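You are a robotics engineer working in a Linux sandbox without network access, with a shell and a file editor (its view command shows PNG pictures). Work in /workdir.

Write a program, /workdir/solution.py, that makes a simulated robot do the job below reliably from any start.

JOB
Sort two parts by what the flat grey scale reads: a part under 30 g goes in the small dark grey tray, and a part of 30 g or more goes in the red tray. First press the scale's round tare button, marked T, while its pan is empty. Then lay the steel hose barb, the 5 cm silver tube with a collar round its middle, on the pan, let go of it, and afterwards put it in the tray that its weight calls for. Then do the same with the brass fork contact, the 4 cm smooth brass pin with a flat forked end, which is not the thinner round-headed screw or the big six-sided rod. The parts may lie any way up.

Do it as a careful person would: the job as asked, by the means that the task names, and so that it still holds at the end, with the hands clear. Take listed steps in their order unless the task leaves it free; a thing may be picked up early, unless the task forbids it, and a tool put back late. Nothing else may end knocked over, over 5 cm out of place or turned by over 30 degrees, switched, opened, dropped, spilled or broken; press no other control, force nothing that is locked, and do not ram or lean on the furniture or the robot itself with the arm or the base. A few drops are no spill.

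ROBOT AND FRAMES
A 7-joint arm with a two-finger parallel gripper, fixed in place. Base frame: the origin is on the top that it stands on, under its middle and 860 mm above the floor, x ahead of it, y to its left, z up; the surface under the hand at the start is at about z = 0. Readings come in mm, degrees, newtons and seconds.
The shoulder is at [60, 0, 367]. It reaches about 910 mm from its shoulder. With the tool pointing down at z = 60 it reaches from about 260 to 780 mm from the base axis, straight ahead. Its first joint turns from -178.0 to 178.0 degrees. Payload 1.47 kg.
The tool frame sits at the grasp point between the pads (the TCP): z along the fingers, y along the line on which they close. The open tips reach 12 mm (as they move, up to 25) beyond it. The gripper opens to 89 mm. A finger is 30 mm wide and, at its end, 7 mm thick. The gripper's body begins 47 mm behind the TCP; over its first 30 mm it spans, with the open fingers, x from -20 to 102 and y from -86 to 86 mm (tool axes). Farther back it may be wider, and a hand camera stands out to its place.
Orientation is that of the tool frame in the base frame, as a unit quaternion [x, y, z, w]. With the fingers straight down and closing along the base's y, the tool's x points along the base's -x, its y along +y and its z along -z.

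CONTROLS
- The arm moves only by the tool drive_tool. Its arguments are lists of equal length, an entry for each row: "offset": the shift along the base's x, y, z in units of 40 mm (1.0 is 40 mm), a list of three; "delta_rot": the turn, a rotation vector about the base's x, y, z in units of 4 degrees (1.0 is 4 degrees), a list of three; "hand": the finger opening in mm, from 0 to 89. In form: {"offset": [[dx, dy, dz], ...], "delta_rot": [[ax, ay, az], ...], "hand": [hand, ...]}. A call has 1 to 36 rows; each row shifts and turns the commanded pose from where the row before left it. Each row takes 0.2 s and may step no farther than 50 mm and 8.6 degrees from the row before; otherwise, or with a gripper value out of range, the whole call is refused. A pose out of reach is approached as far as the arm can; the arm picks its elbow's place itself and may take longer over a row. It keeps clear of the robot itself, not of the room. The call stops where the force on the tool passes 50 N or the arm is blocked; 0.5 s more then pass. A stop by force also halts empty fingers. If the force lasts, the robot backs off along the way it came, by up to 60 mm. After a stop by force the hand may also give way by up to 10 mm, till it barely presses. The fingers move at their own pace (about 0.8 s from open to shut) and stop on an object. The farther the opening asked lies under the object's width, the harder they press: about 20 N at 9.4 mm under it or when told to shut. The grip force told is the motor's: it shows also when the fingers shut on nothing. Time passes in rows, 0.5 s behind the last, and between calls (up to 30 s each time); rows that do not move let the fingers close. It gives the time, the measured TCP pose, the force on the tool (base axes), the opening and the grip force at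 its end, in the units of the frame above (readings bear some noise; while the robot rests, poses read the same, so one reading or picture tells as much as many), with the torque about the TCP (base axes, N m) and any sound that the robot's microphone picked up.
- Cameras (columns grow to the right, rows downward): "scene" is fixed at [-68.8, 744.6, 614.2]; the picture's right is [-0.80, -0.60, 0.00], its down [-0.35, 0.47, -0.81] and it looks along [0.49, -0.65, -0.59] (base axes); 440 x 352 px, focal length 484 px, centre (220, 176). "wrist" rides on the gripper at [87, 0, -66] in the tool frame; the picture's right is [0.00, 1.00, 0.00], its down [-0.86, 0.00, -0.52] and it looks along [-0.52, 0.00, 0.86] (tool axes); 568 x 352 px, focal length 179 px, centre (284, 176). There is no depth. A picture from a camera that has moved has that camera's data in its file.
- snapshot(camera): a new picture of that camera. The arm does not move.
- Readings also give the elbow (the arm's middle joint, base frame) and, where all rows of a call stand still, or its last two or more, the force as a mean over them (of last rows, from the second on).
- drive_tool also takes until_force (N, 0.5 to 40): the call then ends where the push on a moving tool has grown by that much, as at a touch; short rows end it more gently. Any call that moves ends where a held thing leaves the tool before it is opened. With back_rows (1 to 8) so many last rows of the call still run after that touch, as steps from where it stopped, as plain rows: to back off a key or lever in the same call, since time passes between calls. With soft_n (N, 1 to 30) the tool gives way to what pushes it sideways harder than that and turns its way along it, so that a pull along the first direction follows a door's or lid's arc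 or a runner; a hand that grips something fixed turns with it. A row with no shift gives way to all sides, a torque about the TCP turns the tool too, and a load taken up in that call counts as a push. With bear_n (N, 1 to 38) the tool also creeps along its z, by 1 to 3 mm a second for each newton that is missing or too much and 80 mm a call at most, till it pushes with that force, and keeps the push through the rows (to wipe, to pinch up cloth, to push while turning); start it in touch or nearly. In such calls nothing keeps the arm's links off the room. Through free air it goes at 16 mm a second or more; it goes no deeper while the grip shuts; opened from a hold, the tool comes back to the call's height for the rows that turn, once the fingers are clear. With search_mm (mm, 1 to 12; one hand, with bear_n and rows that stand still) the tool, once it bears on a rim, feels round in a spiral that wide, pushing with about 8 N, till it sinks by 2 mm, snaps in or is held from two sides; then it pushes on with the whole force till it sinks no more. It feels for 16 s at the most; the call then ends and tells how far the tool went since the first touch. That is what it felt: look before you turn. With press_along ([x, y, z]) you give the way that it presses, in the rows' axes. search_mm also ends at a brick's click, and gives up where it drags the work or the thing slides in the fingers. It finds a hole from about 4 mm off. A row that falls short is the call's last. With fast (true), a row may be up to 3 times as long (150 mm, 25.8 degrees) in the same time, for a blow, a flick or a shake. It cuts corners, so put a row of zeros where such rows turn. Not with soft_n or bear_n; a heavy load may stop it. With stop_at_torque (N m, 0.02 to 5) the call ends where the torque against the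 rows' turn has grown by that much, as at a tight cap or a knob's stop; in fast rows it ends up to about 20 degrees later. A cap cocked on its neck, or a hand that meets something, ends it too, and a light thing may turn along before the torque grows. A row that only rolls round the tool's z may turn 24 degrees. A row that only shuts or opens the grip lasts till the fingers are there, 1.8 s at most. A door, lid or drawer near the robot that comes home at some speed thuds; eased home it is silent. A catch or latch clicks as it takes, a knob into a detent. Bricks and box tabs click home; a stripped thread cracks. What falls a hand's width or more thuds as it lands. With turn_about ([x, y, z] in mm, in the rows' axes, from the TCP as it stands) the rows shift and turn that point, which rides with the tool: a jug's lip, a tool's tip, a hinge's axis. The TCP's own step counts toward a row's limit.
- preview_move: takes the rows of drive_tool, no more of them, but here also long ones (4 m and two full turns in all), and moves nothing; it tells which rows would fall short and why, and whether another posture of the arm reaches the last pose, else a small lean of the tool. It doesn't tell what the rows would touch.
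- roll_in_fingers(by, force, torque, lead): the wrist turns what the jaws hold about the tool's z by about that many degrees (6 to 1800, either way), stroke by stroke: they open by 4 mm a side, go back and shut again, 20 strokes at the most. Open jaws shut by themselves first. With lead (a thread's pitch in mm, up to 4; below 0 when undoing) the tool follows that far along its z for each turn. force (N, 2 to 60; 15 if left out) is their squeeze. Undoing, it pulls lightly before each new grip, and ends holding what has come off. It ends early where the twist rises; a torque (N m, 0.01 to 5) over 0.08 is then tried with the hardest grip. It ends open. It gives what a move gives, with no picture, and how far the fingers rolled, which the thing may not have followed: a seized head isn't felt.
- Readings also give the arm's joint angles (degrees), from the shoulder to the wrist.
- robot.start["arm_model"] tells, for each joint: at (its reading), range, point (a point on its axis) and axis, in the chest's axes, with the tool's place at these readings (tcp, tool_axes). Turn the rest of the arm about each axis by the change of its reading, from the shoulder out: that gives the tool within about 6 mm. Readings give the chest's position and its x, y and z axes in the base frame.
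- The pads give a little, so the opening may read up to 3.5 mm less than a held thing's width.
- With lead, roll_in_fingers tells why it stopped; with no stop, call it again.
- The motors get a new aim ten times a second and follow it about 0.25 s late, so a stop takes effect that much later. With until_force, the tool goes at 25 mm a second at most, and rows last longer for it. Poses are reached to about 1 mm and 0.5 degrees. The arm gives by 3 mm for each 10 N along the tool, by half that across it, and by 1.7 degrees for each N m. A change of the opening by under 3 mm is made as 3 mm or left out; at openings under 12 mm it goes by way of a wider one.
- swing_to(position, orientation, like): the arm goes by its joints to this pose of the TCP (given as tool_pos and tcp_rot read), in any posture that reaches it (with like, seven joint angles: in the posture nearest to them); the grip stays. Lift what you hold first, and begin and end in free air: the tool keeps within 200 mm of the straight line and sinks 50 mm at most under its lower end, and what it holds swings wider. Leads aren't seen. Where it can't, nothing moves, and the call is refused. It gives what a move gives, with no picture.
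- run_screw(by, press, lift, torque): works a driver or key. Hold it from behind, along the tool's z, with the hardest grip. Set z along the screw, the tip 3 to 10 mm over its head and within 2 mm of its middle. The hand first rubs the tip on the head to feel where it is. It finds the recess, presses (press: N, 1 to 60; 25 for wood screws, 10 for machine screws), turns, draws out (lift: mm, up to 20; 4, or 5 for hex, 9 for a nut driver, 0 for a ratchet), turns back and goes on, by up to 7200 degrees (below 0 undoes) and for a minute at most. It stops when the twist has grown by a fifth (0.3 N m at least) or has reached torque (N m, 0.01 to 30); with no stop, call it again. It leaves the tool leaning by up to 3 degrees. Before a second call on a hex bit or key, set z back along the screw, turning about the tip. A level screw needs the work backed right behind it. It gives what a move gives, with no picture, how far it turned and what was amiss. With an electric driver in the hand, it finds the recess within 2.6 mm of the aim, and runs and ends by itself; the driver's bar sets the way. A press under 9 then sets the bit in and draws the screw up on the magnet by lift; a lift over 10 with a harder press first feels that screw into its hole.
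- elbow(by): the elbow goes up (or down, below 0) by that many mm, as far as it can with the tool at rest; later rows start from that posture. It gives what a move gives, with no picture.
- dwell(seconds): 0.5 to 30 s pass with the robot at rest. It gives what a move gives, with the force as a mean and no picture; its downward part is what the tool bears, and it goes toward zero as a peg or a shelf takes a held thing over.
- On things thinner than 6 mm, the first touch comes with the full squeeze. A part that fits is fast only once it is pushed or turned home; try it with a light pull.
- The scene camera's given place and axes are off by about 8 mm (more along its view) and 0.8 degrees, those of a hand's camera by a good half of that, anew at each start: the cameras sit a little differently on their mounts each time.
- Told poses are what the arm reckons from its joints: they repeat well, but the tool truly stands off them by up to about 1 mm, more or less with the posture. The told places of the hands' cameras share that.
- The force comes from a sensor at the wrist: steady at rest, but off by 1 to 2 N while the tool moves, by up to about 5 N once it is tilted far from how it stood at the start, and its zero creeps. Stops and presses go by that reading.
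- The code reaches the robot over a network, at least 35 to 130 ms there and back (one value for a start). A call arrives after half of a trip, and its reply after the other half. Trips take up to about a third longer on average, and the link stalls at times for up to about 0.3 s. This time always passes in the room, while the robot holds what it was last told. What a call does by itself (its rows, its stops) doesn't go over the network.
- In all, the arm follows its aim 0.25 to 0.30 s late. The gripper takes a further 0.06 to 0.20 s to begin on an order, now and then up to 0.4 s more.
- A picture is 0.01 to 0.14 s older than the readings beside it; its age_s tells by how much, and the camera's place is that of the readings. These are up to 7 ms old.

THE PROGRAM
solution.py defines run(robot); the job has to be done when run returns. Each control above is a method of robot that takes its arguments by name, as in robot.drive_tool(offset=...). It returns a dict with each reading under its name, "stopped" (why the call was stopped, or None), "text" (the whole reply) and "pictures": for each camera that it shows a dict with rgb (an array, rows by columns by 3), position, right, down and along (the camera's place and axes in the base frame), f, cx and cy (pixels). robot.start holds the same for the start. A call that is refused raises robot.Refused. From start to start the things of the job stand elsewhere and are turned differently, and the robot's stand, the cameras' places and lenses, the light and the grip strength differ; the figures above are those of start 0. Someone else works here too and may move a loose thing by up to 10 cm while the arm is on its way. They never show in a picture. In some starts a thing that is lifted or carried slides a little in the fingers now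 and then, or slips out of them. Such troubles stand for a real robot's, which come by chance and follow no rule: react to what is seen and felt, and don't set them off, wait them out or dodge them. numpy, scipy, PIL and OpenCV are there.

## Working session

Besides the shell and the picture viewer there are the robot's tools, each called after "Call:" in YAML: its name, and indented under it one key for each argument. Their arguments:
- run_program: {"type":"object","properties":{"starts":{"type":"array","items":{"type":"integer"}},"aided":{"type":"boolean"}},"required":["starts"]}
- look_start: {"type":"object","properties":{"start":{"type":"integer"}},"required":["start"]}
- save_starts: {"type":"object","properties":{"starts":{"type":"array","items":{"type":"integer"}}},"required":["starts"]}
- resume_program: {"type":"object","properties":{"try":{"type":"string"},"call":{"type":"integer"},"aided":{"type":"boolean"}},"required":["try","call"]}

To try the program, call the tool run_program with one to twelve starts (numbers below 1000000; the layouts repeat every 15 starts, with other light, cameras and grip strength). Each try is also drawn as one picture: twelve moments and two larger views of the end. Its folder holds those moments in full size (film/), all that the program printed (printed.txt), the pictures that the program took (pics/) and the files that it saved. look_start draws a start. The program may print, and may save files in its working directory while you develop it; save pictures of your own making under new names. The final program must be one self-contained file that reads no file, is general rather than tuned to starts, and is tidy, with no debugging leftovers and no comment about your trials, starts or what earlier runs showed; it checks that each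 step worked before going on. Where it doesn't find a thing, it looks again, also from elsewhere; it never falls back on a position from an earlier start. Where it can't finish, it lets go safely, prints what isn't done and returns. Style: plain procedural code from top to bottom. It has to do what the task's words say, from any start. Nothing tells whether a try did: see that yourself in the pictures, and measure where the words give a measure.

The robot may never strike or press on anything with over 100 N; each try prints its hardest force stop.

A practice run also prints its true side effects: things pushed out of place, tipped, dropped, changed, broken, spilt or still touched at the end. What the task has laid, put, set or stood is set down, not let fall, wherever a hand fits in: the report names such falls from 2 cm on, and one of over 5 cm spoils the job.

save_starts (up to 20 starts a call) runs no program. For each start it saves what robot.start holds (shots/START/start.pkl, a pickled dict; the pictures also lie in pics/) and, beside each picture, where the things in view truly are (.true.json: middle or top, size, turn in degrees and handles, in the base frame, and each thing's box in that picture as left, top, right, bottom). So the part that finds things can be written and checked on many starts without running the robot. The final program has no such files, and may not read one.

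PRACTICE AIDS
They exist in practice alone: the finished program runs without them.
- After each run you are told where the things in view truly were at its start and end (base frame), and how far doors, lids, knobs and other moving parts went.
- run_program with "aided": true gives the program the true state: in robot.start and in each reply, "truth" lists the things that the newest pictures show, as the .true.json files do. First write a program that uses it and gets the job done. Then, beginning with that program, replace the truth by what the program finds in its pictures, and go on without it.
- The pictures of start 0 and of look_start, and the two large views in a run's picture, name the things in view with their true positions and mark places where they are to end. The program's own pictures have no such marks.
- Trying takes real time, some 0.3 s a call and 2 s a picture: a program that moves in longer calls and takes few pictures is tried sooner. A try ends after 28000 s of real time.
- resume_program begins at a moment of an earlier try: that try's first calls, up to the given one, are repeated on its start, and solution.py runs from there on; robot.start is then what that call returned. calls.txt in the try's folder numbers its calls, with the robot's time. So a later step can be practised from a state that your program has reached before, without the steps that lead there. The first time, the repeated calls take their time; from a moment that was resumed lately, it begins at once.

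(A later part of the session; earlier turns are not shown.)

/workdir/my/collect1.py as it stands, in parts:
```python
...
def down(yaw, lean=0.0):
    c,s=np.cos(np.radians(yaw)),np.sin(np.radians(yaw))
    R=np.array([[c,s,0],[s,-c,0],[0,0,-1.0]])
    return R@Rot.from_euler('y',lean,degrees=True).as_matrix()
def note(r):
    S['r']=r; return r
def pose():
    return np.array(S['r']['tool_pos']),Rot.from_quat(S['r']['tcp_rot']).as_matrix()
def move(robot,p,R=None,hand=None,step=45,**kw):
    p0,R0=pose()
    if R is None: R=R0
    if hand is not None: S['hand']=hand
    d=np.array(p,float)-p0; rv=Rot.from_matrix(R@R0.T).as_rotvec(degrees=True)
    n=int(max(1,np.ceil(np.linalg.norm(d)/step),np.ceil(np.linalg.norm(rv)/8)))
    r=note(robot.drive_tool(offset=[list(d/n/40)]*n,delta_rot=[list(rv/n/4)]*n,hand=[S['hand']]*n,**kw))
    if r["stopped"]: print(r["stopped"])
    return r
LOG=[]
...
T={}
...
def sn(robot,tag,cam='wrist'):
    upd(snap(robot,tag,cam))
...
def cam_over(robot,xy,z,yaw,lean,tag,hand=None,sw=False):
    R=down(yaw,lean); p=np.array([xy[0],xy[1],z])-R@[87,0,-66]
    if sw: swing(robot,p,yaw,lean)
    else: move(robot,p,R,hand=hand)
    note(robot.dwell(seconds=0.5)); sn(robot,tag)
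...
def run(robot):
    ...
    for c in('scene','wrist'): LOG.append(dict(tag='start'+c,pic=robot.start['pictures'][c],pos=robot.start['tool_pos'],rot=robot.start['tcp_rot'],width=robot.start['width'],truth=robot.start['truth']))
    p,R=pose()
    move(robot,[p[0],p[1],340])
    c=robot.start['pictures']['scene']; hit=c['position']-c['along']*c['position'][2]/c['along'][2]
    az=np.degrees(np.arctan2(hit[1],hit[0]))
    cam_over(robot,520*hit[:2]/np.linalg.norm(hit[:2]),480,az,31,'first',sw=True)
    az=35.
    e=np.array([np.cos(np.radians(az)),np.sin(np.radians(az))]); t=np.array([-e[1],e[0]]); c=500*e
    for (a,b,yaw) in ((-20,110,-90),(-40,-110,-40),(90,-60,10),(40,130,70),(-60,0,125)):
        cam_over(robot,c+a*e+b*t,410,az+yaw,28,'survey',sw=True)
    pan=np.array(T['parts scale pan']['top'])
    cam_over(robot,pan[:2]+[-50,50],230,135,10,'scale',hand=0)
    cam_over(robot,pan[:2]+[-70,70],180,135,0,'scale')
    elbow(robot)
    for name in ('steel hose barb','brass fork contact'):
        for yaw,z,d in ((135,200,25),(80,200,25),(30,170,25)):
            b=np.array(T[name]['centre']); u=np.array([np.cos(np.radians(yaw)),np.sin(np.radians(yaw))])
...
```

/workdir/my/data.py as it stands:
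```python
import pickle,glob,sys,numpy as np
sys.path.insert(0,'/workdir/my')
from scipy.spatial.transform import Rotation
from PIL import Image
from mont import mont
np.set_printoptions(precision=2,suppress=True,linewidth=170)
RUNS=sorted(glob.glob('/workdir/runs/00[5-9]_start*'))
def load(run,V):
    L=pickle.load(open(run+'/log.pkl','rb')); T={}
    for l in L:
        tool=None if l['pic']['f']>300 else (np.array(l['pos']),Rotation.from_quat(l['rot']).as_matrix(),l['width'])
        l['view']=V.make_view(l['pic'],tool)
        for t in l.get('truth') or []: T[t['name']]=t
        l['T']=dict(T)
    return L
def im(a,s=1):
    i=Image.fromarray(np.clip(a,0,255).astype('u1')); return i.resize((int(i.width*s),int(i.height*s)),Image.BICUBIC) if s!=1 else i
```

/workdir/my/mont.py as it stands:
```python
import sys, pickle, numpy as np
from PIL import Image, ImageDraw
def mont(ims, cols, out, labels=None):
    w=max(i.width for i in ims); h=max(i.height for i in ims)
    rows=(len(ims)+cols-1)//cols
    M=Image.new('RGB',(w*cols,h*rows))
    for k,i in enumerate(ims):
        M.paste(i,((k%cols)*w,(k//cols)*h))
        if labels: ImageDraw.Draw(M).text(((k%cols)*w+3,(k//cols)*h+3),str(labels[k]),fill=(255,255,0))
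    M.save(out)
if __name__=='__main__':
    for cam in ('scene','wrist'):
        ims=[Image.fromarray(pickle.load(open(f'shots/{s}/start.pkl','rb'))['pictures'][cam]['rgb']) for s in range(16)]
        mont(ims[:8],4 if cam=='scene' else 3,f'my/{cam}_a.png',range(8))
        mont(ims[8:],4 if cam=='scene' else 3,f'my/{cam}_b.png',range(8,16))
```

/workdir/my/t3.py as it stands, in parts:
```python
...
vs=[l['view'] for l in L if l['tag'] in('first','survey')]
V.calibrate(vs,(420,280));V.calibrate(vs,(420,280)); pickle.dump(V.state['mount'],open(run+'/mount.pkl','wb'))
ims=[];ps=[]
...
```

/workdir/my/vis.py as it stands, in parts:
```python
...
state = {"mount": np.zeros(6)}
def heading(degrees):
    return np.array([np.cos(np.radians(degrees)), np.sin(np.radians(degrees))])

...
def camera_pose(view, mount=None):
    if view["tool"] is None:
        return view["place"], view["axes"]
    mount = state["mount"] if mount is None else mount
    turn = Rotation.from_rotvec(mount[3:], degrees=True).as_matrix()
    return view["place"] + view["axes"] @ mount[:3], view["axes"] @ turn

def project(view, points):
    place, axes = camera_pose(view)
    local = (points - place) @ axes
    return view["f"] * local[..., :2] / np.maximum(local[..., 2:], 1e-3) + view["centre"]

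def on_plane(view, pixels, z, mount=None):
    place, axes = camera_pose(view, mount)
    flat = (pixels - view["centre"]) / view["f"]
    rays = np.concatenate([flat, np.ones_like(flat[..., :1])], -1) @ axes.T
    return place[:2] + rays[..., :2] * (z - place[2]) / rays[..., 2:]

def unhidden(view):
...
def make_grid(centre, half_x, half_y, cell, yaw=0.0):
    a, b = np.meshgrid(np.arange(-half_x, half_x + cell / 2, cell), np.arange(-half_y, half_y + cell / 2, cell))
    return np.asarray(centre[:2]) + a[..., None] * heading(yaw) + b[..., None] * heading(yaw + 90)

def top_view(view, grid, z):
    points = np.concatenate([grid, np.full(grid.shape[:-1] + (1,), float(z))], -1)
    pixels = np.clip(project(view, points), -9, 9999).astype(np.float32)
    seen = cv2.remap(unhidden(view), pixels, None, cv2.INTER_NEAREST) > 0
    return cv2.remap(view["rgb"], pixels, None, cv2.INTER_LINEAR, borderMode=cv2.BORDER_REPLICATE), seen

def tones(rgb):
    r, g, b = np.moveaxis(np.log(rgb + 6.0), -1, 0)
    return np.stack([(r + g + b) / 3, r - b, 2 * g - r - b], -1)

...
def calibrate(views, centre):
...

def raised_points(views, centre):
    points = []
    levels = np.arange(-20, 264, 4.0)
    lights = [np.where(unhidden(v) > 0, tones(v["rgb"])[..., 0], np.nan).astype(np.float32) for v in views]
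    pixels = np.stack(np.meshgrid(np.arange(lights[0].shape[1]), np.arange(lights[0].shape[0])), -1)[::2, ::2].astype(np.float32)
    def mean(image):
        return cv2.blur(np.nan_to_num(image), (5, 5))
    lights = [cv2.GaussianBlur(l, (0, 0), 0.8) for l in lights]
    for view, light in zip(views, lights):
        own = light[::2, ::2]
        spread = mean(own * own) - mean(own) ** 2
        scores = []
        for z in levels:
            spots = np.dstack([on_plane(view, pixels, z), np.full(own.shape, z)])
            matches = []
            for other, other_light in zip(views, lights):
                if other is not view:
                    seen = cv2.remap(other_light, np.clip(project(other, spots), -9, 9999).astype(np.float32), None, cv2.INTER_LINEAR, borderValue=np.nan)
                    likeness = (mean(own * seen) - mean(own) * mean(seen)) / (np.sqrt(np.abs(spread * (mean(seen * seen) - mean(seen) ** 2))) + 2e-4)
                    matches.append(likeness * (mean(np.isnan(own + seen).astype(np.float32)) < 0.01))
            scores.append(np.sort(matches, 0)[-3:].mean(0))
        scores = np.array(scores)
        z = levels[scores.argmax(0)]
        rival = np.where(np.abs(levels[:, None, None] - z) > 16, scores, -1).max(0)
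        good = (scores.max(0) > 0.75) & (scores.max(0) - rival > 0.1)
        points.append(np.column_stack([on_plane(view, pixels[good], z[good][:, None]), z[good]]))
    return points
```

View /workdir/my/v.png

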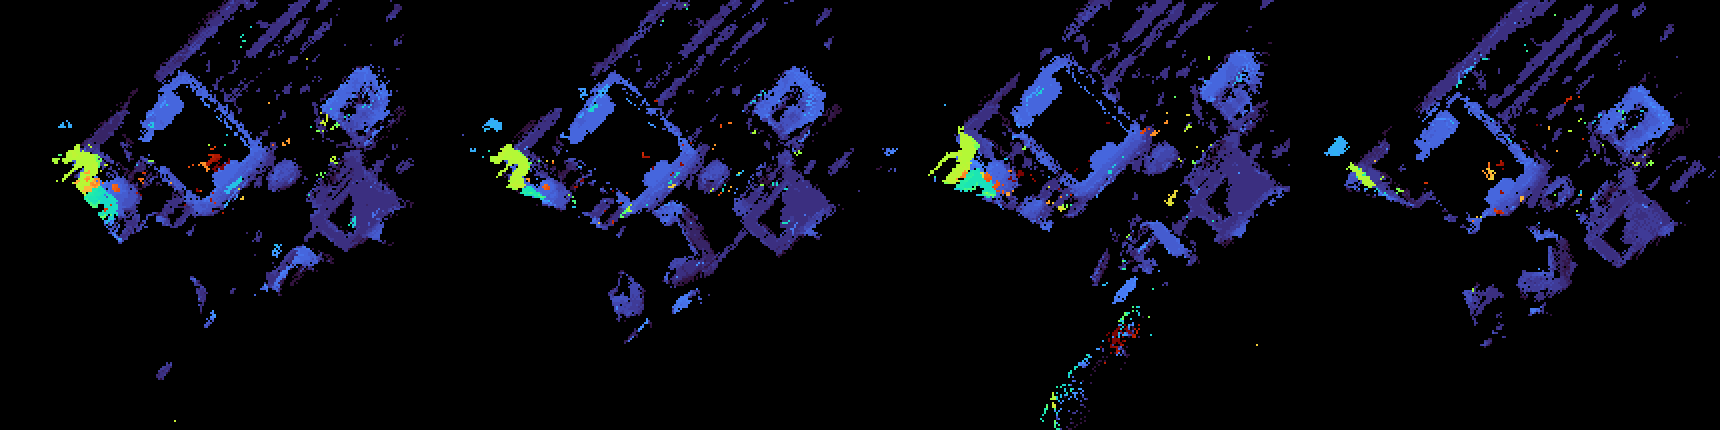

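```bash
cd /workdir
python3 - <<'E'
s=open('my/collect1.py').read()
s=s[:s.index("    for (a,b,yaw) in")]
s+='''    for (a,b,yaw) in ((-20,130,-90),(70,-20,-30),(-30,-130,30),(-90,10,100)):
        cam_over(robot,c+a*e+b*t,470,az+yaw,20,'survey',sw=True)
        p,R=pose()
        for d in (40*e,40*t):
            move(robot,p+[*d,0],R); note(robot.dwell(seconds=0.5)); sn(robot,'side')
    pan=np.array(T['parts scale pan']['top'])
    R=down(135); q=pan[:2]+[-25,25]
    if robot.start['tool_pos'][0]>500:
        move(robot,[q[0],q[1],150],R)
        for k in range(7):
            move(robot,[q[0]+k,q[1],46],R); move(robot,[q[0]+k,q[1],36],R,step=1,until_force=2+k); sn(robot,'digit'); sn(robot,'digit')
        move(robot,[q[0],q[1],90],R)
'''
s=s.replace('    if r["stopped"]: print(r["stopped"])\n    return r','    return r')
open('solution.py','w').write(s); open('my/collect3.py','w').write(s)
E
```

```text
(no output)
```

Call:
run_program:
  starts: [9,12,16]
  aided: true

```text
start 9: the program ran to its end; ended at 63 s after 70 calls; force stops 0; side effects: none; picture: runs/009_start9/film.png
truly, at the start (base frame, mm): parts scale tare button middle [275.0, 411.0, 19.0], slid to -0.0 (shut 0.0, open 2.0); steel hose barb middle [286.0, 215.0, 9.0], turned -135.0 degrees; parts scale pan top [387.0, 376.0, 18.0], turned -135.0 degrees; count tray top [329.0, 40.0, 4.0], turned 42.0 degrees; brass fork contact middle [552.0, 325.0, 6.0], turned -135.0 degrees; reject tray top [523.0, 180.0, 4.0], turned 33.0 degrees; power switch of the dryer middle [497.0, 62.0, 150.0], turned to 9.0 degrees (shut 9.0, open -9.0); heat dial of the dryer middle [392.0, -34.0, 155.0], turned to -90.0 degrees (shut -90.0, open 90.0); parts dryer middle [505.0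, -102.0, 103.0], turned -135.0 degrees; drawer of the parts dryer middle [444.0, -41.0, 59.0], slid to 0.0 (shut 0.0, open 160.0); start key of the dryer middle [351.0, -89.0, 152.0], slid to -0.0 (shut 0.0, open 2.0); red tray for rejects middle [523.0, 180.0, 11.0], turned 33.0 degrees; ram of the tester middle [774.0, 159.0, 238.0], slid to -0.0 (shut 0.0, open 76.0); lever of the compression tester middle [784.0, 74.0, 335.0], turned to -0.0 degrees (shut 0.0, open 110.0); threaded nickel sleeve middle [538.0, 213.0, 12.0], turned 53.0 degrees; parts dryer plug middle [805.0, -98.0, 170.0], turned -135.0 degrees
truly, at the end (base frame, mm): parts scale tare button middle [275.0, 411.0, 19.0], slid to -0.0 (shut 0.0, open 2.0); steel hose barb middle [286.0, 215.0, 9.0], turned -135.0 degrees; parts scale pan top [387.0, 376.0, 18.0], turned -135.0 degrees; count tray top [329.0, 40.0, 4.0], turned 42.0 degrees; brass fork contact middle [552.0, 325.0, 6.0], turned -135.0 degrees; parts scale middle [375.0, 389.0, 9.0], turned -135.0 degrees; vice jaw middle [113.0, 311.0, 70.0], slid to 0.0 (shut 0.0, open 80.0); red tray for rejects middle [523.0, 180.0, 11.0], turned 33.0 degrees; vice screw bar middle [60.0, 364.0, 46.0], turned to 0.0 degrees (shut 0.0, open 200.0); pen middle [648.0, 306.0, 5.0], turned -131.0 degrees; top drawer middle [392.0, 244.0, -197.0], slid to 0.0 (shut 0.0, open 400.0); brass nozzle middle [706.0, 427.0, 11.0], turned 45.0 degrees; green tray for passed parts middle [707.0, 460.0, 11.0], turned -135.0 degrees; grey counting tray middle [329.0, 40.0, 9.0], turned 42.0 degrees; brass nozzle middle [724.0, 444.0, 11.0], turned -87.0 degrees; batch card middle [694.0, 253.0, 0.0], turned -131.0 degrees
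truly, parts that move: parts scale tare button slides from 0 (shut) to 2 (open) mm: -0 at the start, -0 to -0 on the way, -0 at the end; power switch of the dryer turns from 9 (shut) to -9 (open) degrees: 9 at the start, 9 to 9 on the way, 9 at the end; heat dial of the dryer turns from -90 (shut) to 90 (open) degrees: -90 at the start, -90 to -90 on the way, -90 at the end; drawer of the parts dryer slides from 0 (shut) to 160 (open) mm: 0 at the start, 0 to 0 on the way, 0 at the end; start key of the dryer slides from 0 (shut) to 2 (open) mm: -0 at the start, -0 to -0 on the way, -0 at the end; ram of the tester slides from 0 (shut) to 76 (open) mm: -0 at the start, -0 to -0 on the way, -0 at the end; lever of the compression tester turns from 0 (shut) to 110 (open) degrees: -0 at the start, -0 to -0 on the way, -0 at the end; zero key of the tester slides from 0 (shut) to 2 (open) mm: -0 at the start, -0 to -0 on the way, -0 at the end

start 12: the program ran to its end; ended at 38 s after 40 calls; force stops 0; side effects: none; picture: runs/009_start12/film.png
truly, at the start (base frame, mm): parts scale tare button middle [275.0, 411.0, 19.0], slid to -0.0 (shut 0.0, open 2.0); steel hose barb middle [286.0, 215.0, 9.0], turned -135.0 degrees; parts scale pan top [387.0, 376.0, 18.0], turned -135.0 degrees; count tray top [298.0, 35.0, 4.0], turned -150.0 degrees; brass fork contact middle [551.0, 325.0, 6.0], turned -135.0 degrees; reject tray top [497.0, 248.0, 4.0], turned -129.0 degrees; vice jaw middle [113.0, 311.0, 70.0], slid to 0.0 (shut 0.0, open 80.0); vice screw bar middle [60.0, 364.0, 46.0], turned to 0.0 degrees (shut 0.0, open 200.0); parts scale middle [375.0, 389.0, 9.0], turned -135.0 degrees; red tray for rejects middle [497.0,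 248.0, 11.0], turned -129.0 degrees; grey counting tray middle [298.0, 35.0, 9.0], turned -150.0 degrees; power switch of the dryer middle [497.0, 62.0, 150.0], turned to 9.0 degrees (shut 9.0, open -9.0)
truly, at the end (base frame, mm): parts scale tare button middle [275.0, 411.0, 19.0], slid to -0.0 (shut 0.0, open 2.0); steel hose barb middle [286.0, 215.0, 9.0], turned -135.0 degrees; parts scale pan top [387.0, 376.0, 18.0], turned -135.0 degrees; count tray top [298.0, 35.0, 4.0], turned -150.0 degrees; brass fork contact middle [551.0, 325.0, 6.0], turned -135.0 degrees; reject tray top [497.0, 248.0, 4.0], turned -129.0 degrees; power switch of the dryer middle [497.0, 62.0, 150.0], turned to 9.0 degrees (shut 9.0, open -9.0); heat dial of the dryer middle [392.0, -34.0, 155.0], turned to -90.0 degrees (shut -90.0, open 90.0); start key of the dryer middle [351.0, -89.0, 152.0], slid to -0.0 (shut 0.0, open 2.0); vice jaw middle [113.0, 311.0, 70.0], slid to 0.0 (shut 0.0, open 80.0); parts scale middle [375.0, 389.0, 9.0], turned -135.0 degrees; red tray for rejects middle [497.0, 248.0, 11.0], turned -129.0 degrees; grey counting tray middle [298.0, 35.0, 9.0], turned -150.0 degrees; drawer of the parts dryer middle [444.0, -41.0, 59.0], slid to 0.0 (shut 0.0, open 160.0)
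truly, parts that move: parts scale tare button slides from 0 (shut) to 2 (open) mm: -0 at the start, -0 to -0 on the way, -0 at the end; vice jaw slides from 0 (shut) to 80 (open) mm: 0 at the start, 0 to 0 on the way, 0 at the end; vice screw bar turns from 0 (shut) to 200 (open) degrees: 0 at the start, 0 to 0 on the way, 0 at the end; power switch of the dryer turns from 9 (shut) to -9 (open) degrees: 9 at the start, 9 to 9 on the way, 9 at the end; heat dial of the dryer turns from -90 (shut) to 90 (open) degrees: -90 at the start, -90 to -90 on the way, -90 at the end; bottom second small parts cabinet drawer slides from 0 (shut) to 125 (open) mm: 0 at the start, 0 to 0 on the way, 0 at the end; drawer of the parts dryer slides from 0 (shut) to 160 (open) mm: 0 at the start, 0 to 0 on the way, 0 at the end; bottom third small parts cabinet drawer slides from 0 (shut) to 125 (open) mm: 0 at the start, 0 to 0 on the way, 0 at the end

start 16: the program ran to its end; ended at 37 s after 40 calls; force stops 0; side effects: none; picture: runs/009_start16/film.png
truly, at the start (base frame, mm): parts scale tare button middle [310.0, 446.0, 19.0], slid to -0.0 (shut 0.0, open 2.0); steel hose barb middle [322.0, 251.0, 9.0], turned -135.0 degrees; parts scale pan top [423.0, 412.0, 18.0], turned -135.0 degrees; count tray top [358.0, 132.0, 4.0], turned -37.0 degrees; brass fork contact middle [587.0, 361.0, 6.0], turned -135.0 degrees; reject tray top [638.0, 141.0, 4.0], turned -38.0 degrees; power switch of the dryer middle [532.0, 97.0, 150.0], turned to 9.0 degrees (shut 9.0, open -9.0); heat dial of the dryer middle [427.0, 1.0, 155.0], turned to -90.0 degrees (shut -90.0, open 90.0); parts scale middle [410.0, 424.0, 9.0], turned -135.0 degrees; zero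 key of the tester middle [770.0, 228.0, 217.0], slid to -0.0 (shut 0.0, open 2.0); grey counting tray middle [358.0, 132.0, 9.0], turned -37.0 degrees; ram of the tester middle [810.0, 195.0, 238.0], slid to -0.0 (shut 0.0, open 76.0); red tray for rejects middle [638.0, 141.0, 11.0], turned -38.0 degrees; drawer of the parts dryer middle [479.0, -6.0, 59.0], slid to 0.0 (shut 0.0, open 160.0); vice jaw middle [148.0, 347.0, 70.0], slid to 0.0 (shut 0.0, open 80.0); pen middle [684.0, 342.0, 5.0], turned -131.0 degrees
truly, at the end (base frame, mm): parts scale tare button middle [310.0, 446.0, 19.0], slid to -0.0 (shut 0.0, open 2.0); steel hose barb middle [322.0, 251.0, 9.0], turned -135.0 degrees; parts scale pan top [423.0, 412.0, 18.0], turned -135.0 degrees; count tray top [358.0, 132.0, 4.0], turned -37.0 degrees; brass fork contact middle [587.0, 361.0, 6.0], turned -135.0 degrees; reject tray top [638.0, 141.0, 4.0], turned -38.0 degrees; heat dial of the dryer middle [427.0, 1.0, 155.0], turned to -90.0 degrees (shut -90.0, open 90.0); start key of the dryer middle [386.0, -54.0, 152.0], slid to -0.0 (shut 0.0, open 2.0); vice jaw middle [148.0, 347.0, 70.0], slid to 0.0 (shut 0.0, open 80.0); grey counting tray middle [358.0, 132.0, 9.0], turned -37.0 degrees; parts scale middle [410.0, 424.0, 9.0], turned -135.0 degrees; drawer of the parts dryer middle [479.0, -6.0, 59.0], slid to 0.0 (shut 0.0, open 160.0); parts dryer middle [540.0, -66.0, 103.0], turned -135.0 degrees; vice screw bar middle [95.0, 400.0, 46.0], turned to 0.0 degrees (shut 0.0, open 200.0)
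truly, parts that move: parts scale tare button slides from 0 (shut) to 2 (open) mm: -0 at the start, -0 to -0 on the way, -0 at the end; power switch of the dryer turns from 9 (shut) to -9 (open) degrees: 9 at the start, 9 to 9 on the way, 9 at the end; heat dial of the dryer turns from -90 (shut) to 90 (open) degrees: -90 at the start, -90 to -90 on the way, -90 at the end; zero key of the tester slides from 0 (shut) to 2 (open) mm: -0 at the start, -0 to -0 on the way, -0 at the end; ram of the tester slides from 0 (shut) to 76 (open) mm: -0 at the start, -0 to -0 on the way, -0 at the end; drawer of the parts dryer slides from 0 (shut) to 160 (open) mm: 0 at the start, 0 to 0 on the way, 0 at the end; vice jaw slides from 0 (shut) to 80 (open) mm: 0 at the start, 0 to 0 on the way, 0 at the end; start key of the dryer slides from 0 (shut) to 2 (open) mm: -0 at the start, -0 to -0 on the way, -0 at the end
```

```bash
cd /workdir/my; python3 - <<'E'
s=open('vis.py').read()
s=s[:s.index('def raised_points')]
s+='''def depth_points(view, neighbours):
    def mean(image):
        return cv2.blur(image, (7, 7))
    own, *others = [cv2.GaussianBlur(tones(v["rgb"])[..., 0], (0, 0), 0.8) - 4.5 for v in [view] + neighbours]
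    size, shown = own.shape[::-1], unhidden(view).astype(np.float32)
    own_mean = mean(own)
    own_spread = mean(own * own) - own_mean ** 2
    corners = np.array([[100, 50], [400, 50], [400, 200], [100, 200]], np.float32)
    top = camera_pose(view)[0][2]
    levels = top - 1 / np.linspace(1 / (top + 150), 1 / 130, 80)
    scores = np.zeros((len(levels),) + own.shape, np.float32)
    for score, z in zip(scores, levels):
        spots = np.column_stack([on_plane(view, corners, z), [z] * 4])
        for neighbour, other in zip(neighbours, others):
            warp = cv2.getPerspectiveTransform(project(neighbour, spots).astype(np.float32), corners)
            moved = cv2.warpPerspective(other, warp, size)
            moved_mean = mean(moved)
            spread = np.abs(own_spread * (mean(moved * moved) - moved_mean ** 2))
            both = mean(shown * cv2.warpPerspective(shown, warp, size)) > 0.99
            score += both * (mean(own * moved) - own_mean * moved_mean) / (np.sqrt(spread) + 1e-4) / len(neighbours)
    best = scores.argmax(0)
    rival = np.where(np.abs(np.arange(len(levels))[:, None, None] - best) > 4, scores, 0).max(0)
    good = (scores.max(0) > 0.88) & (scores.max(0) > rival + 0.06) & (best > 0) & (best < len(levels) - 1)
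    rows, cols = np.nonzero(good)
    z = levels[best[good]]
    return np.column_stack([on_plane(view, np.column_stack([cols, rows]), z[:, None]), z])
'''
open('vis.py','w').write(s)
E
cat > t4.py <<'E'
from data import *
import vis as V,time,cv2
ims=[];ims2=[]
for run in sorted(glob.glob('/workdir/runs/009*')):
    L=load(run,V); V.state['mount']=np.zeros(6)
    vs=[l['view'] for l in L if l['tag'] in('first','survey')]
    for k in range(2): r=V.calibrate(vs,(420,280))
    pickle.dump(V.state['mount'],open(run+'/mount.pkl','wb'))
    t=time.time()
    P=np.concatenate([V.depth_points(l['view'],[L[i+1]['view'],L[i+2]['view']]) for i,l in enumerate(L) if l['tag']=='survey']); print(r,time.time()-t,len(P))
    H=np.full((190,190),-50.); i=((P[:,:2]-[-20,-200])/5).astype(int); ok=((i>=0)&(i<190)).all(1)
    np.maximum.at(H,(i[ok,1],i[ok,0]),P[ok,2])
    c=cv2.applyColorMap(np.clip(H+10,0,255).astype('u1'),cv2.COLORMAP_TURBO)[...,::-1]
    ims.append(im((c*(H>-50)[...,None])[::-1].repeat(3,0).repeat(3,1)))
    for l in L:
        if l['tag']=='digit':
            c=np.array(l['T']['parts scale']['centre'][:2])+V.heading(-45)*-86
            rgb,seen=V.top_view(l['view'],V.make_grid(c,30,12,0.5,-135),18); ims2.append(im((rgb*seen[...,None])[::-1]))
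mont(ims,3,'v1.png'); mont(ims2,14,'v2.png')
a,b=Image.open('v1.png'),Image.open('v2.png'); M=Image.new('RGB',(max(a.width,b.width),a.height+b.height)); M.paste(a,(0,0)); M.paste(b,(0,a.height)); M.save('v.png')
E
python3 t4.py
```

```text
(863, 1018, np.float64(0.9842597586698173)) 2.751793146133423 115515
(1240, 1326, np.float64(0.38576358867163485)) 2.567479372024536 118380
(1055, 1104, np.float64(0.29234213418253485)) 2.75299072265625 119865
```

View /workdir/my/v.png

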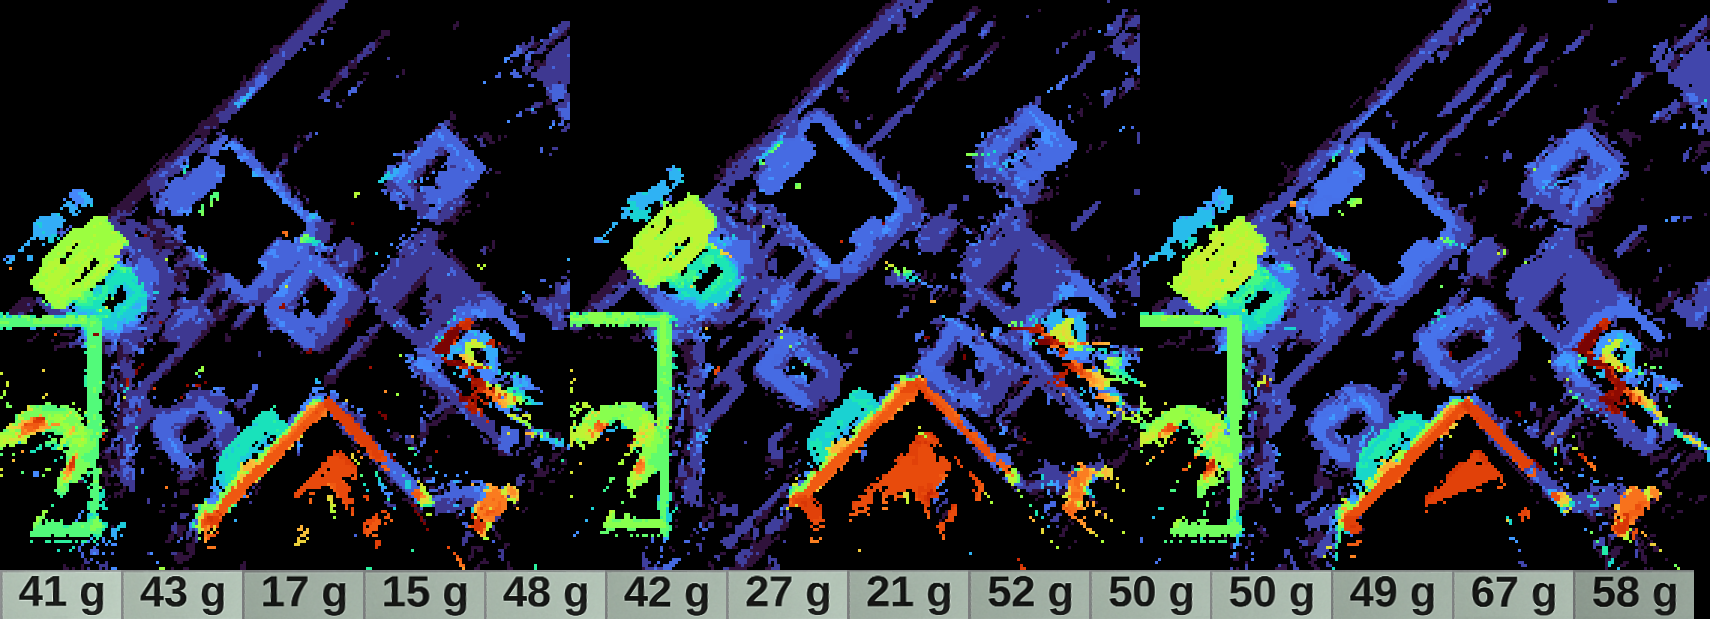

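```bash
cd /workdir/my
cat > t5.py <<'E'
from data import *
import vis as V,cv2
L=load('/workdir/runs/009_start9',V); V.state['mount']=pickle.load(open('/workdir/runs/009_start9/mount.pkl','rb'))
lab=[41,43,17,15,48,42,27,21,52,50,50,49,67,58]
G={}
for l,n in zip([l for l in L if l['tag']=='digit'],lab):
    c=np.array(l['T']['parts scale']['centre'][:2])+V.heading(-45)*-86
    rgb,seen=V.top_view(l['view'],V.make_grid(c,28,10.5,0.125,-135),18); g=rgb[::-1].mean(-1)
    ink=np.clip((np.percentile(g,80)-g)/(np.percentile(g,80)-np.percentile(g,3)),0,1)
    k,lb,st,_=cv2.connectedComponentsWithStats((ink>0.5).astype('u1')); st=st[1:][np.argsort(st[1:,0])]
    print(n,[(s[0]/8-28,s[1]/8-10.5,s[2]/8,s[3]/8) for s in st.tolist()] if n in(41,17,50,43) else '')
    gx,gy=st[-1][:2]
    for i,ch in enumerate(str(n)):
        M=np.float32([[1,0,-(gx-8*(28.6-11.2*i))],[0,1,-(gy-8*4.0)]])
        G.setdefault(ch,[]).append(cv2.warpAffine(ink,M,(90,120)))
mont([im(255*np.mean(G[c],0)) for c in sorted(G)],10,'v.png')
pickle.dump(G,open('glyphs.pkl','wb'))
rows=[cv2.resize(np.mean(G[c],0),(10,13),interpolation=cv2.INTER_AREA) for c in sorted(G)]
for r in range(13): print(' '.join(''.join('.+#'[int(np.clip(round(v*2),0,2))] for v in t[r]) for t in rows))
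E
python3 t5.py
```

```text
41 [(-20.625, -9.25, 11.75, 15.0), (-7.375, -9.125, 10.25, 14.875), (10.375, -5.75, 10.875, 16.125)]
43 [(-20.5, -8.875, 11.625, 14.875), (-8.25, -9.125, 10.75, 15.25), (10.25, -5.75, 10.875, 16.125)]
17 [(-19.625, -9.0, 10.375, 15.0), (-7.75, -9.0, 10.375, 15.0), (10.375, -5.625, 11.0, 16.25)]
15 
48 
42 
27 
21 
52 
50 [(-19.875, -8.875, 10.875, 14.875), (-7.625, -9.25, 10.25, 15.25), (10.375, -5.625, 11.0, 16.0)]
50 [(-20.125, -8.875, 10.625, 15.125), (-8.0, -9.125, 10.25, 15.375), (10.25, -5.5, 10.75, 15.875)]
49 
67 
58 
..++++.... ..+++..... ..++++.... ..++++.... ....++.... +++++++... ...+...... ++++++++.. ..++++.... ..++++....
.######... .+###+.... +#####+... +######... ...###+... #######+.. +#####+..+ ########+. +######+.. +#####+...
###++##+.. #####+.... ##+++##+.. ###++###.. ..+###+..+ ##+++++... ###+###..+ ++++++##+. ###++###.. ###++##+..
##+..+##.. #++##+.... #+...+##.. ##...+##.. .+####+..+ #+.......+ ##...#+... .....+##.. ##+..+##+. ##...+##..
##...+##+. ..+##+.... .....+##.. .....+##.. .##+##+..+ #+.......+ #+........ ....+##+.. ##...+##+. ##...+##+.
##....##+. ..+##+.... ....+##+.. .....##+.. +#+.##+... #++##++..+ #.++++.... ....##+... ##+..+##.. ##...+##+.
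##....##+. ..+##+.... ...+###... ..+###+... ##..##+... #######+.+ #+####+... ...+##.... .+####+... ##+..###+.
##....##+. ..+##+.... ..+###+... ..+###+... #+..##+... #++.+###.+ ##+++##+.. ...##+.... +##+###+.. ########+.
##....##+. ..+##+.... .+###..... .....+##.. +...##+... .....+##.+ #+...###.. ..+##..... ##+..+##+. .+##++##+.
##...+##+. ..+##+.... +##+...... ......##+. ########+. .....+##++ #+...###.. ..##+..... ##....##+. .....+##..
##+..+##.. ..+##+.... ##+....... ##....##+. ########++ #+...+##.+ #+...###.. ..##+..... ##....##+. ++...+##..
###++##+.. +++##+++.. ##++++++.. ##+++###+. ....##+..+ ##+++##+.+ ##+.+##+.. .+##+..... ##+..+##+. ##+++##+..
.#####+... ########+. ########+. +######+.. ....##+..+ ######+... #######... .+##...... #######+.. +#####+...
```

```bash
cd /workdir; ls; ls my; cat my/vis.py; cat my/base.py
```

```text
my
pics
runs
shots
solution.py
start0
base.py
collect1.py
collect2.py
collect3.py
data.py
glyphs.pkl
lay.py
mont.py
scene_a.png
scene_b.png
showlog.py
t1.py
t2.py
t3.py
t4.py
t5.py
v.png
v1.png
v2.png
vis.py
wrist_a.png
wrist_b.png
import cv2
import numpy as np
from scipy import ndimage, optimize
from scipy.spatial.transform import Rotation

state = {"mount": np.zeros(6)}

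def heading(degrees):
    return np.array([np.cos(np.radians(degrees)), np.sin(np.radians(degrees))])

def tip_reach(opening):
    return 24.9 - 0.0027 * (opening - 20.0) ** 2

def make_view(picture, tool=None):
    return {"rgb": np.asarray(picture["rgb"], np.float32), "place": np.asarray(picture["position"], float),
            "axes": np.column_stack([picture["right"], picture["down"], picture["along"]]),
            "f": picture["f"], "centre": np.array([picture["cx"], picture["cy"]]) - 0.5, "tool": tool}

def camera_pose(view, mount=None):
    if view["tool"] is None:
        return view["place"], view["axes"]
    mount = state["mount"] if mount is None else mount
    turn = Rotation.from_rotvec(mount[3:], degrees=True).as_matrix()
    return view["place"] + view["axes"] @ mount[:3], view["axes"] @ turn

def project(view, points):
    place, axes = camera_pose(view)
    local = (points - place) @ axes
    return view["f"] * local[..., :2] / np.maximum(local[..., 2:], 1e-3) + view["centre"]

def on_plane(view, pixels, z, mount=None):
    place, axes = camera_pose(view, mount)
    flat = (pixels - view["centre"]) / view["f"]
    rays = np.concatenate([flat, np.ones_like(flat[..., :1])], -1) @ axes.T
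    return place[:2] + rays[..., :2] * (z - place[2]) / rays[..., 2:]

def unhidden(view):
    mask = np.ones(view["rgb"].shape[:2], np.uint8)
    if view["tool"] is None:
        return mask
    position, axes, opening = view["tool"]
    half, tip = opening / 2, tip_reach(opening)
    outlines = [[(-70, -46), (70, -46), (-70, -60), (70, -60)]]
    for side in (-1, 1):
        outlines.append([(side * y, z) for y, z in ((half - 1, tip + 1), (half + 8, tip + 1), (half + 14, -12), (half - 1, -40))])
        outlines.append([(side * y, z) for y, z in ((half, tip - 34), (half + 18, tip - 34), (half * 0.6 + 62, -46), (5, -46))])
    for outline, deep in zip(outlines, (38, 16, 19, 16, 19)):
        corners = np.array([(x, y, z) for y, z in outline for x in (-deep, deep)]) @ axes.T + position
        pixels = np.clip(project(view, corners), -2000, 2000).astype(np.int32)
        cv2.fillConvexPoly(mask, cv2.convexHull(pixels), 0)
    return cv2.erode(mask, np.ones((7, 7), np.uint8))

def make_grid(centre, half_x, half_y, cell, yaw=0.0):
    a, b = np.meshgrid(np.arange(-half_x, half_x + cell / 2, cell), np.arange(-half_y, half_y + cell / 2, cell))
    return np.asarray(centre[:2]) + a[..., None] * heading(yaw) + b[..., None] * heading(yaw + 90)

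def top_view(view, grid, z):
    points = np.concatenate([grid, np.full(grid.shape[:-1] + (1,), float(z))], -1)
    pixels = np.clip(project(view, points), -9, 9999).astype(np.float32)
    seen = cv2.remap(unhidden(view), pixels, None, cv2.INTER_NEAREST) > 0
    return cv2.remap(view["rgb"], pixels, None, cv2.INTER_LINEAR, borderMode=cv2.BORDER_REPLICATE), seen

def tones(rgb):
    r, g, b = np.moveaxis(np.log(rgb + 6.0), -1, 0)
    return np.stack([(r + g + b) / 3, r - b, 2 * g - r - b], -1)

def wood_mask(rgb):
    _, warm, yellow = np.moveaxis(tones(rgb), -1, 0)
    return (warm > 0.3) & (np.abs(yellow + 0.03) < 0.2)

def calibrate(views, centre):
    grid = make_grid(centre, 420, 420, 2.0)
    maps = []
    for view in views:
        rgb, seen = top_view(view, grid, 0)
        light = tones(rgb)[..., 0]
        grain = np.clip(cv2.GaussianBlur(light, (0, 0), 0.8) - cv2.GaussianBlur(light, (0, 0), 4), -0.04, 0.04)
        good = seen & wood_mask(cv2.blur(rgb, (3, 3)))
        maps.append((grain * good, cv2.blur(good.astype(np.float32), (33, 33)) > 0.97))
    pairs = []
    for i, j in zip(*np.triu_indices(len(views), 1)):
        first, second = [], []
        for row, col in np.argwhere((maps[i][1] & maps[j][1])[32:-32:12, 32:-32:12]) * 12 + 32:
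            match = cv2.matchTemplate(maps[j][0][row - 28:row + 29, col - 28:col + 29],
                                      maps[i][0][row - 16:row + 17, col - 16:col + 17], cv2.TM_CCOEFF_NORMED)
            r, c = np.unravel_index(match.argmax(), match.shape)
            if match[r, c] > 0.45 and 0 < r < 24 and 0 < c < 24:
                shift = [k - 12 + (a - b) / (2 * (a + b - 2 * m) - 1e-9) for k, (a, m, b) in ((c, match[r, c - 1:c + 2]), (r, match[r - 1:r + 2, c]))]
                first.append([*grid[row, col], 0])
                second.append([*(grid[row, col] + 2.0 * np.array(shift)), 0])
        if first:
            pairs.append((views[i], project(views[i], np.array(first)), views[j], project(views[j], np.array(second))))
    def gaps(mount):
        return np.concatenate([on_plane(a, p, 0, mount) - on_plane(b, q, 0, mount) for a, p, b, q in pairs])
    mount = state["mount"]
    for soft in (4.0, 1.0):
        mount = optimize.least_squares(lambda m: np.r_[gaps(m).ravel(), m / [5, 5, 5, 0.5, 0.5, 0.5]], mount, loss="cauchy", f_scale=soft).x
    state["mount"] = mount
    g=np.linalg.norm(gaps(mount), axis=1)
    return int((g < 2).sum()), len(g), np.median(g)

def depth_points(view, neighbours):
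    def mean(image):
        return cv2.blur(image, (7, 7))
    own, *others = [cv2.GaussianBlur(tones(v["rgb"])[..., 0], (0, 0), 0.8) - 4.5 for v in [view] + neighbours]
    size, shown = own.shape[::-1], unhidden(view).astype(np.float32)
    own_mean = mean(own)
    own_spread = mean(own * own) - own_mean ** 2
    corners = np.array([[100, 50], [400, 50], [400, 200], [100, 200]], np.float32)
    top = camera_pose(view)[0][2]
    levels = top - 1 / np.linspace(1 / (top + 150), 1 / 130, 80)
    scores = np.zeros((len(levels),) + own.shape, np.float32)
    for score, z in zip(scores, levels):
        spots = np.column_stack([on_plane(view, corners, z), [z] * 4])
        for neighbour, other in zip(neighbours, others):
            warp = cv2.getPerspectiveTransform(project(neighbour, spots).astype(np.float32), corners)
            moved = cv2.warpPerspective(other, warp, size)
            moved_mean = mean(moved)
            spread = np.abs(own_spread * (mean(moved * moved) - moved_mean ** 2))
            both = mean(shown * cv2.warpPerspective(shown, warp, size)) > 0.99
            score += both * (mean(own * moved) - own_mean * moved_mean) / (np.sqrt(spread) + 1e-4) / len(neighbours)
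    best = scores.argmax(0)
    rival = np.where(np.abs(np.arange(len(levels))[:, None, None] - best) > 4, scores, 0).max(0)
    good = (scores.max(0) > 0.88) & (scores.max(0) > rival + 0.06) & (best > 0) & (best < len(levels) - 1)
    rows, cols = np.nonzero(good)
    z = levels[best[good]]
    return np.column_stack([on_plane(view, np.column_stack([cols, rows]), z[:, None]), z])
import numpy as np, pickle
from scipy.spatial.transform import Rotation as Rot
S={}
def down(yaw, lean=0.0):
    c,s=np.cos(np.radians(yaw)),np.sin(np.radians(yaw))
    R=np.array([[c,s,0],[s,-c,0],[0,0,-1.0]])
    return R@Rot.from_euler('y',lean,degrees=True).as_matrix()
def note(r):
    S['r']=r; return r
def pose():
    return np.array(S['r']['tool_pos']),Rot.from_quat(S['r']['tcp_rot']).as_matrix()
def move(robot,p,R=None,hand=None,step=45,**kw):
    p0,R0=pose()
    if R is None: R=R0
    if hand is not None: S['hand']=hand
    d=np.array(p,float)-p0; rv=Rot.from_matrix(R@R0.T).as_rotvec(degrees=True)
    n=int(max(1,np.ceil(np.linalg.norm(d)/step),np.ceil(np.linalg.norm(rv)/8)))
    r=note(robot.drive_tool(offset=[list(d/n/40)]*n,delta_rot=[list(rv/n/4)]*n,hand=[S['hand']]*n,**kw))
    print('move',np.round(p,1),'->',r['tool_pos'],'t',r['time'],'F',r['contact_force'],'w',r['width'],r['gripper_force'],r['stopped'],r['joint angles'],list(r.get('pictures',{})))
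    return r
LOG=[]
def snap(robot,tag,cam='wrist'):
    r=robot.snapshot(camera=cam)
    LOG.append(dict(tag=tag,pic=r['pictures'][cam],pos=S['r']['tool_pos'],rot=S['r']['tcp_rot'],width=S['r']['width'],truth=r.get('truth')))
    pickle.dump(LOG,open('log.pkl','wb'))
    return r
```

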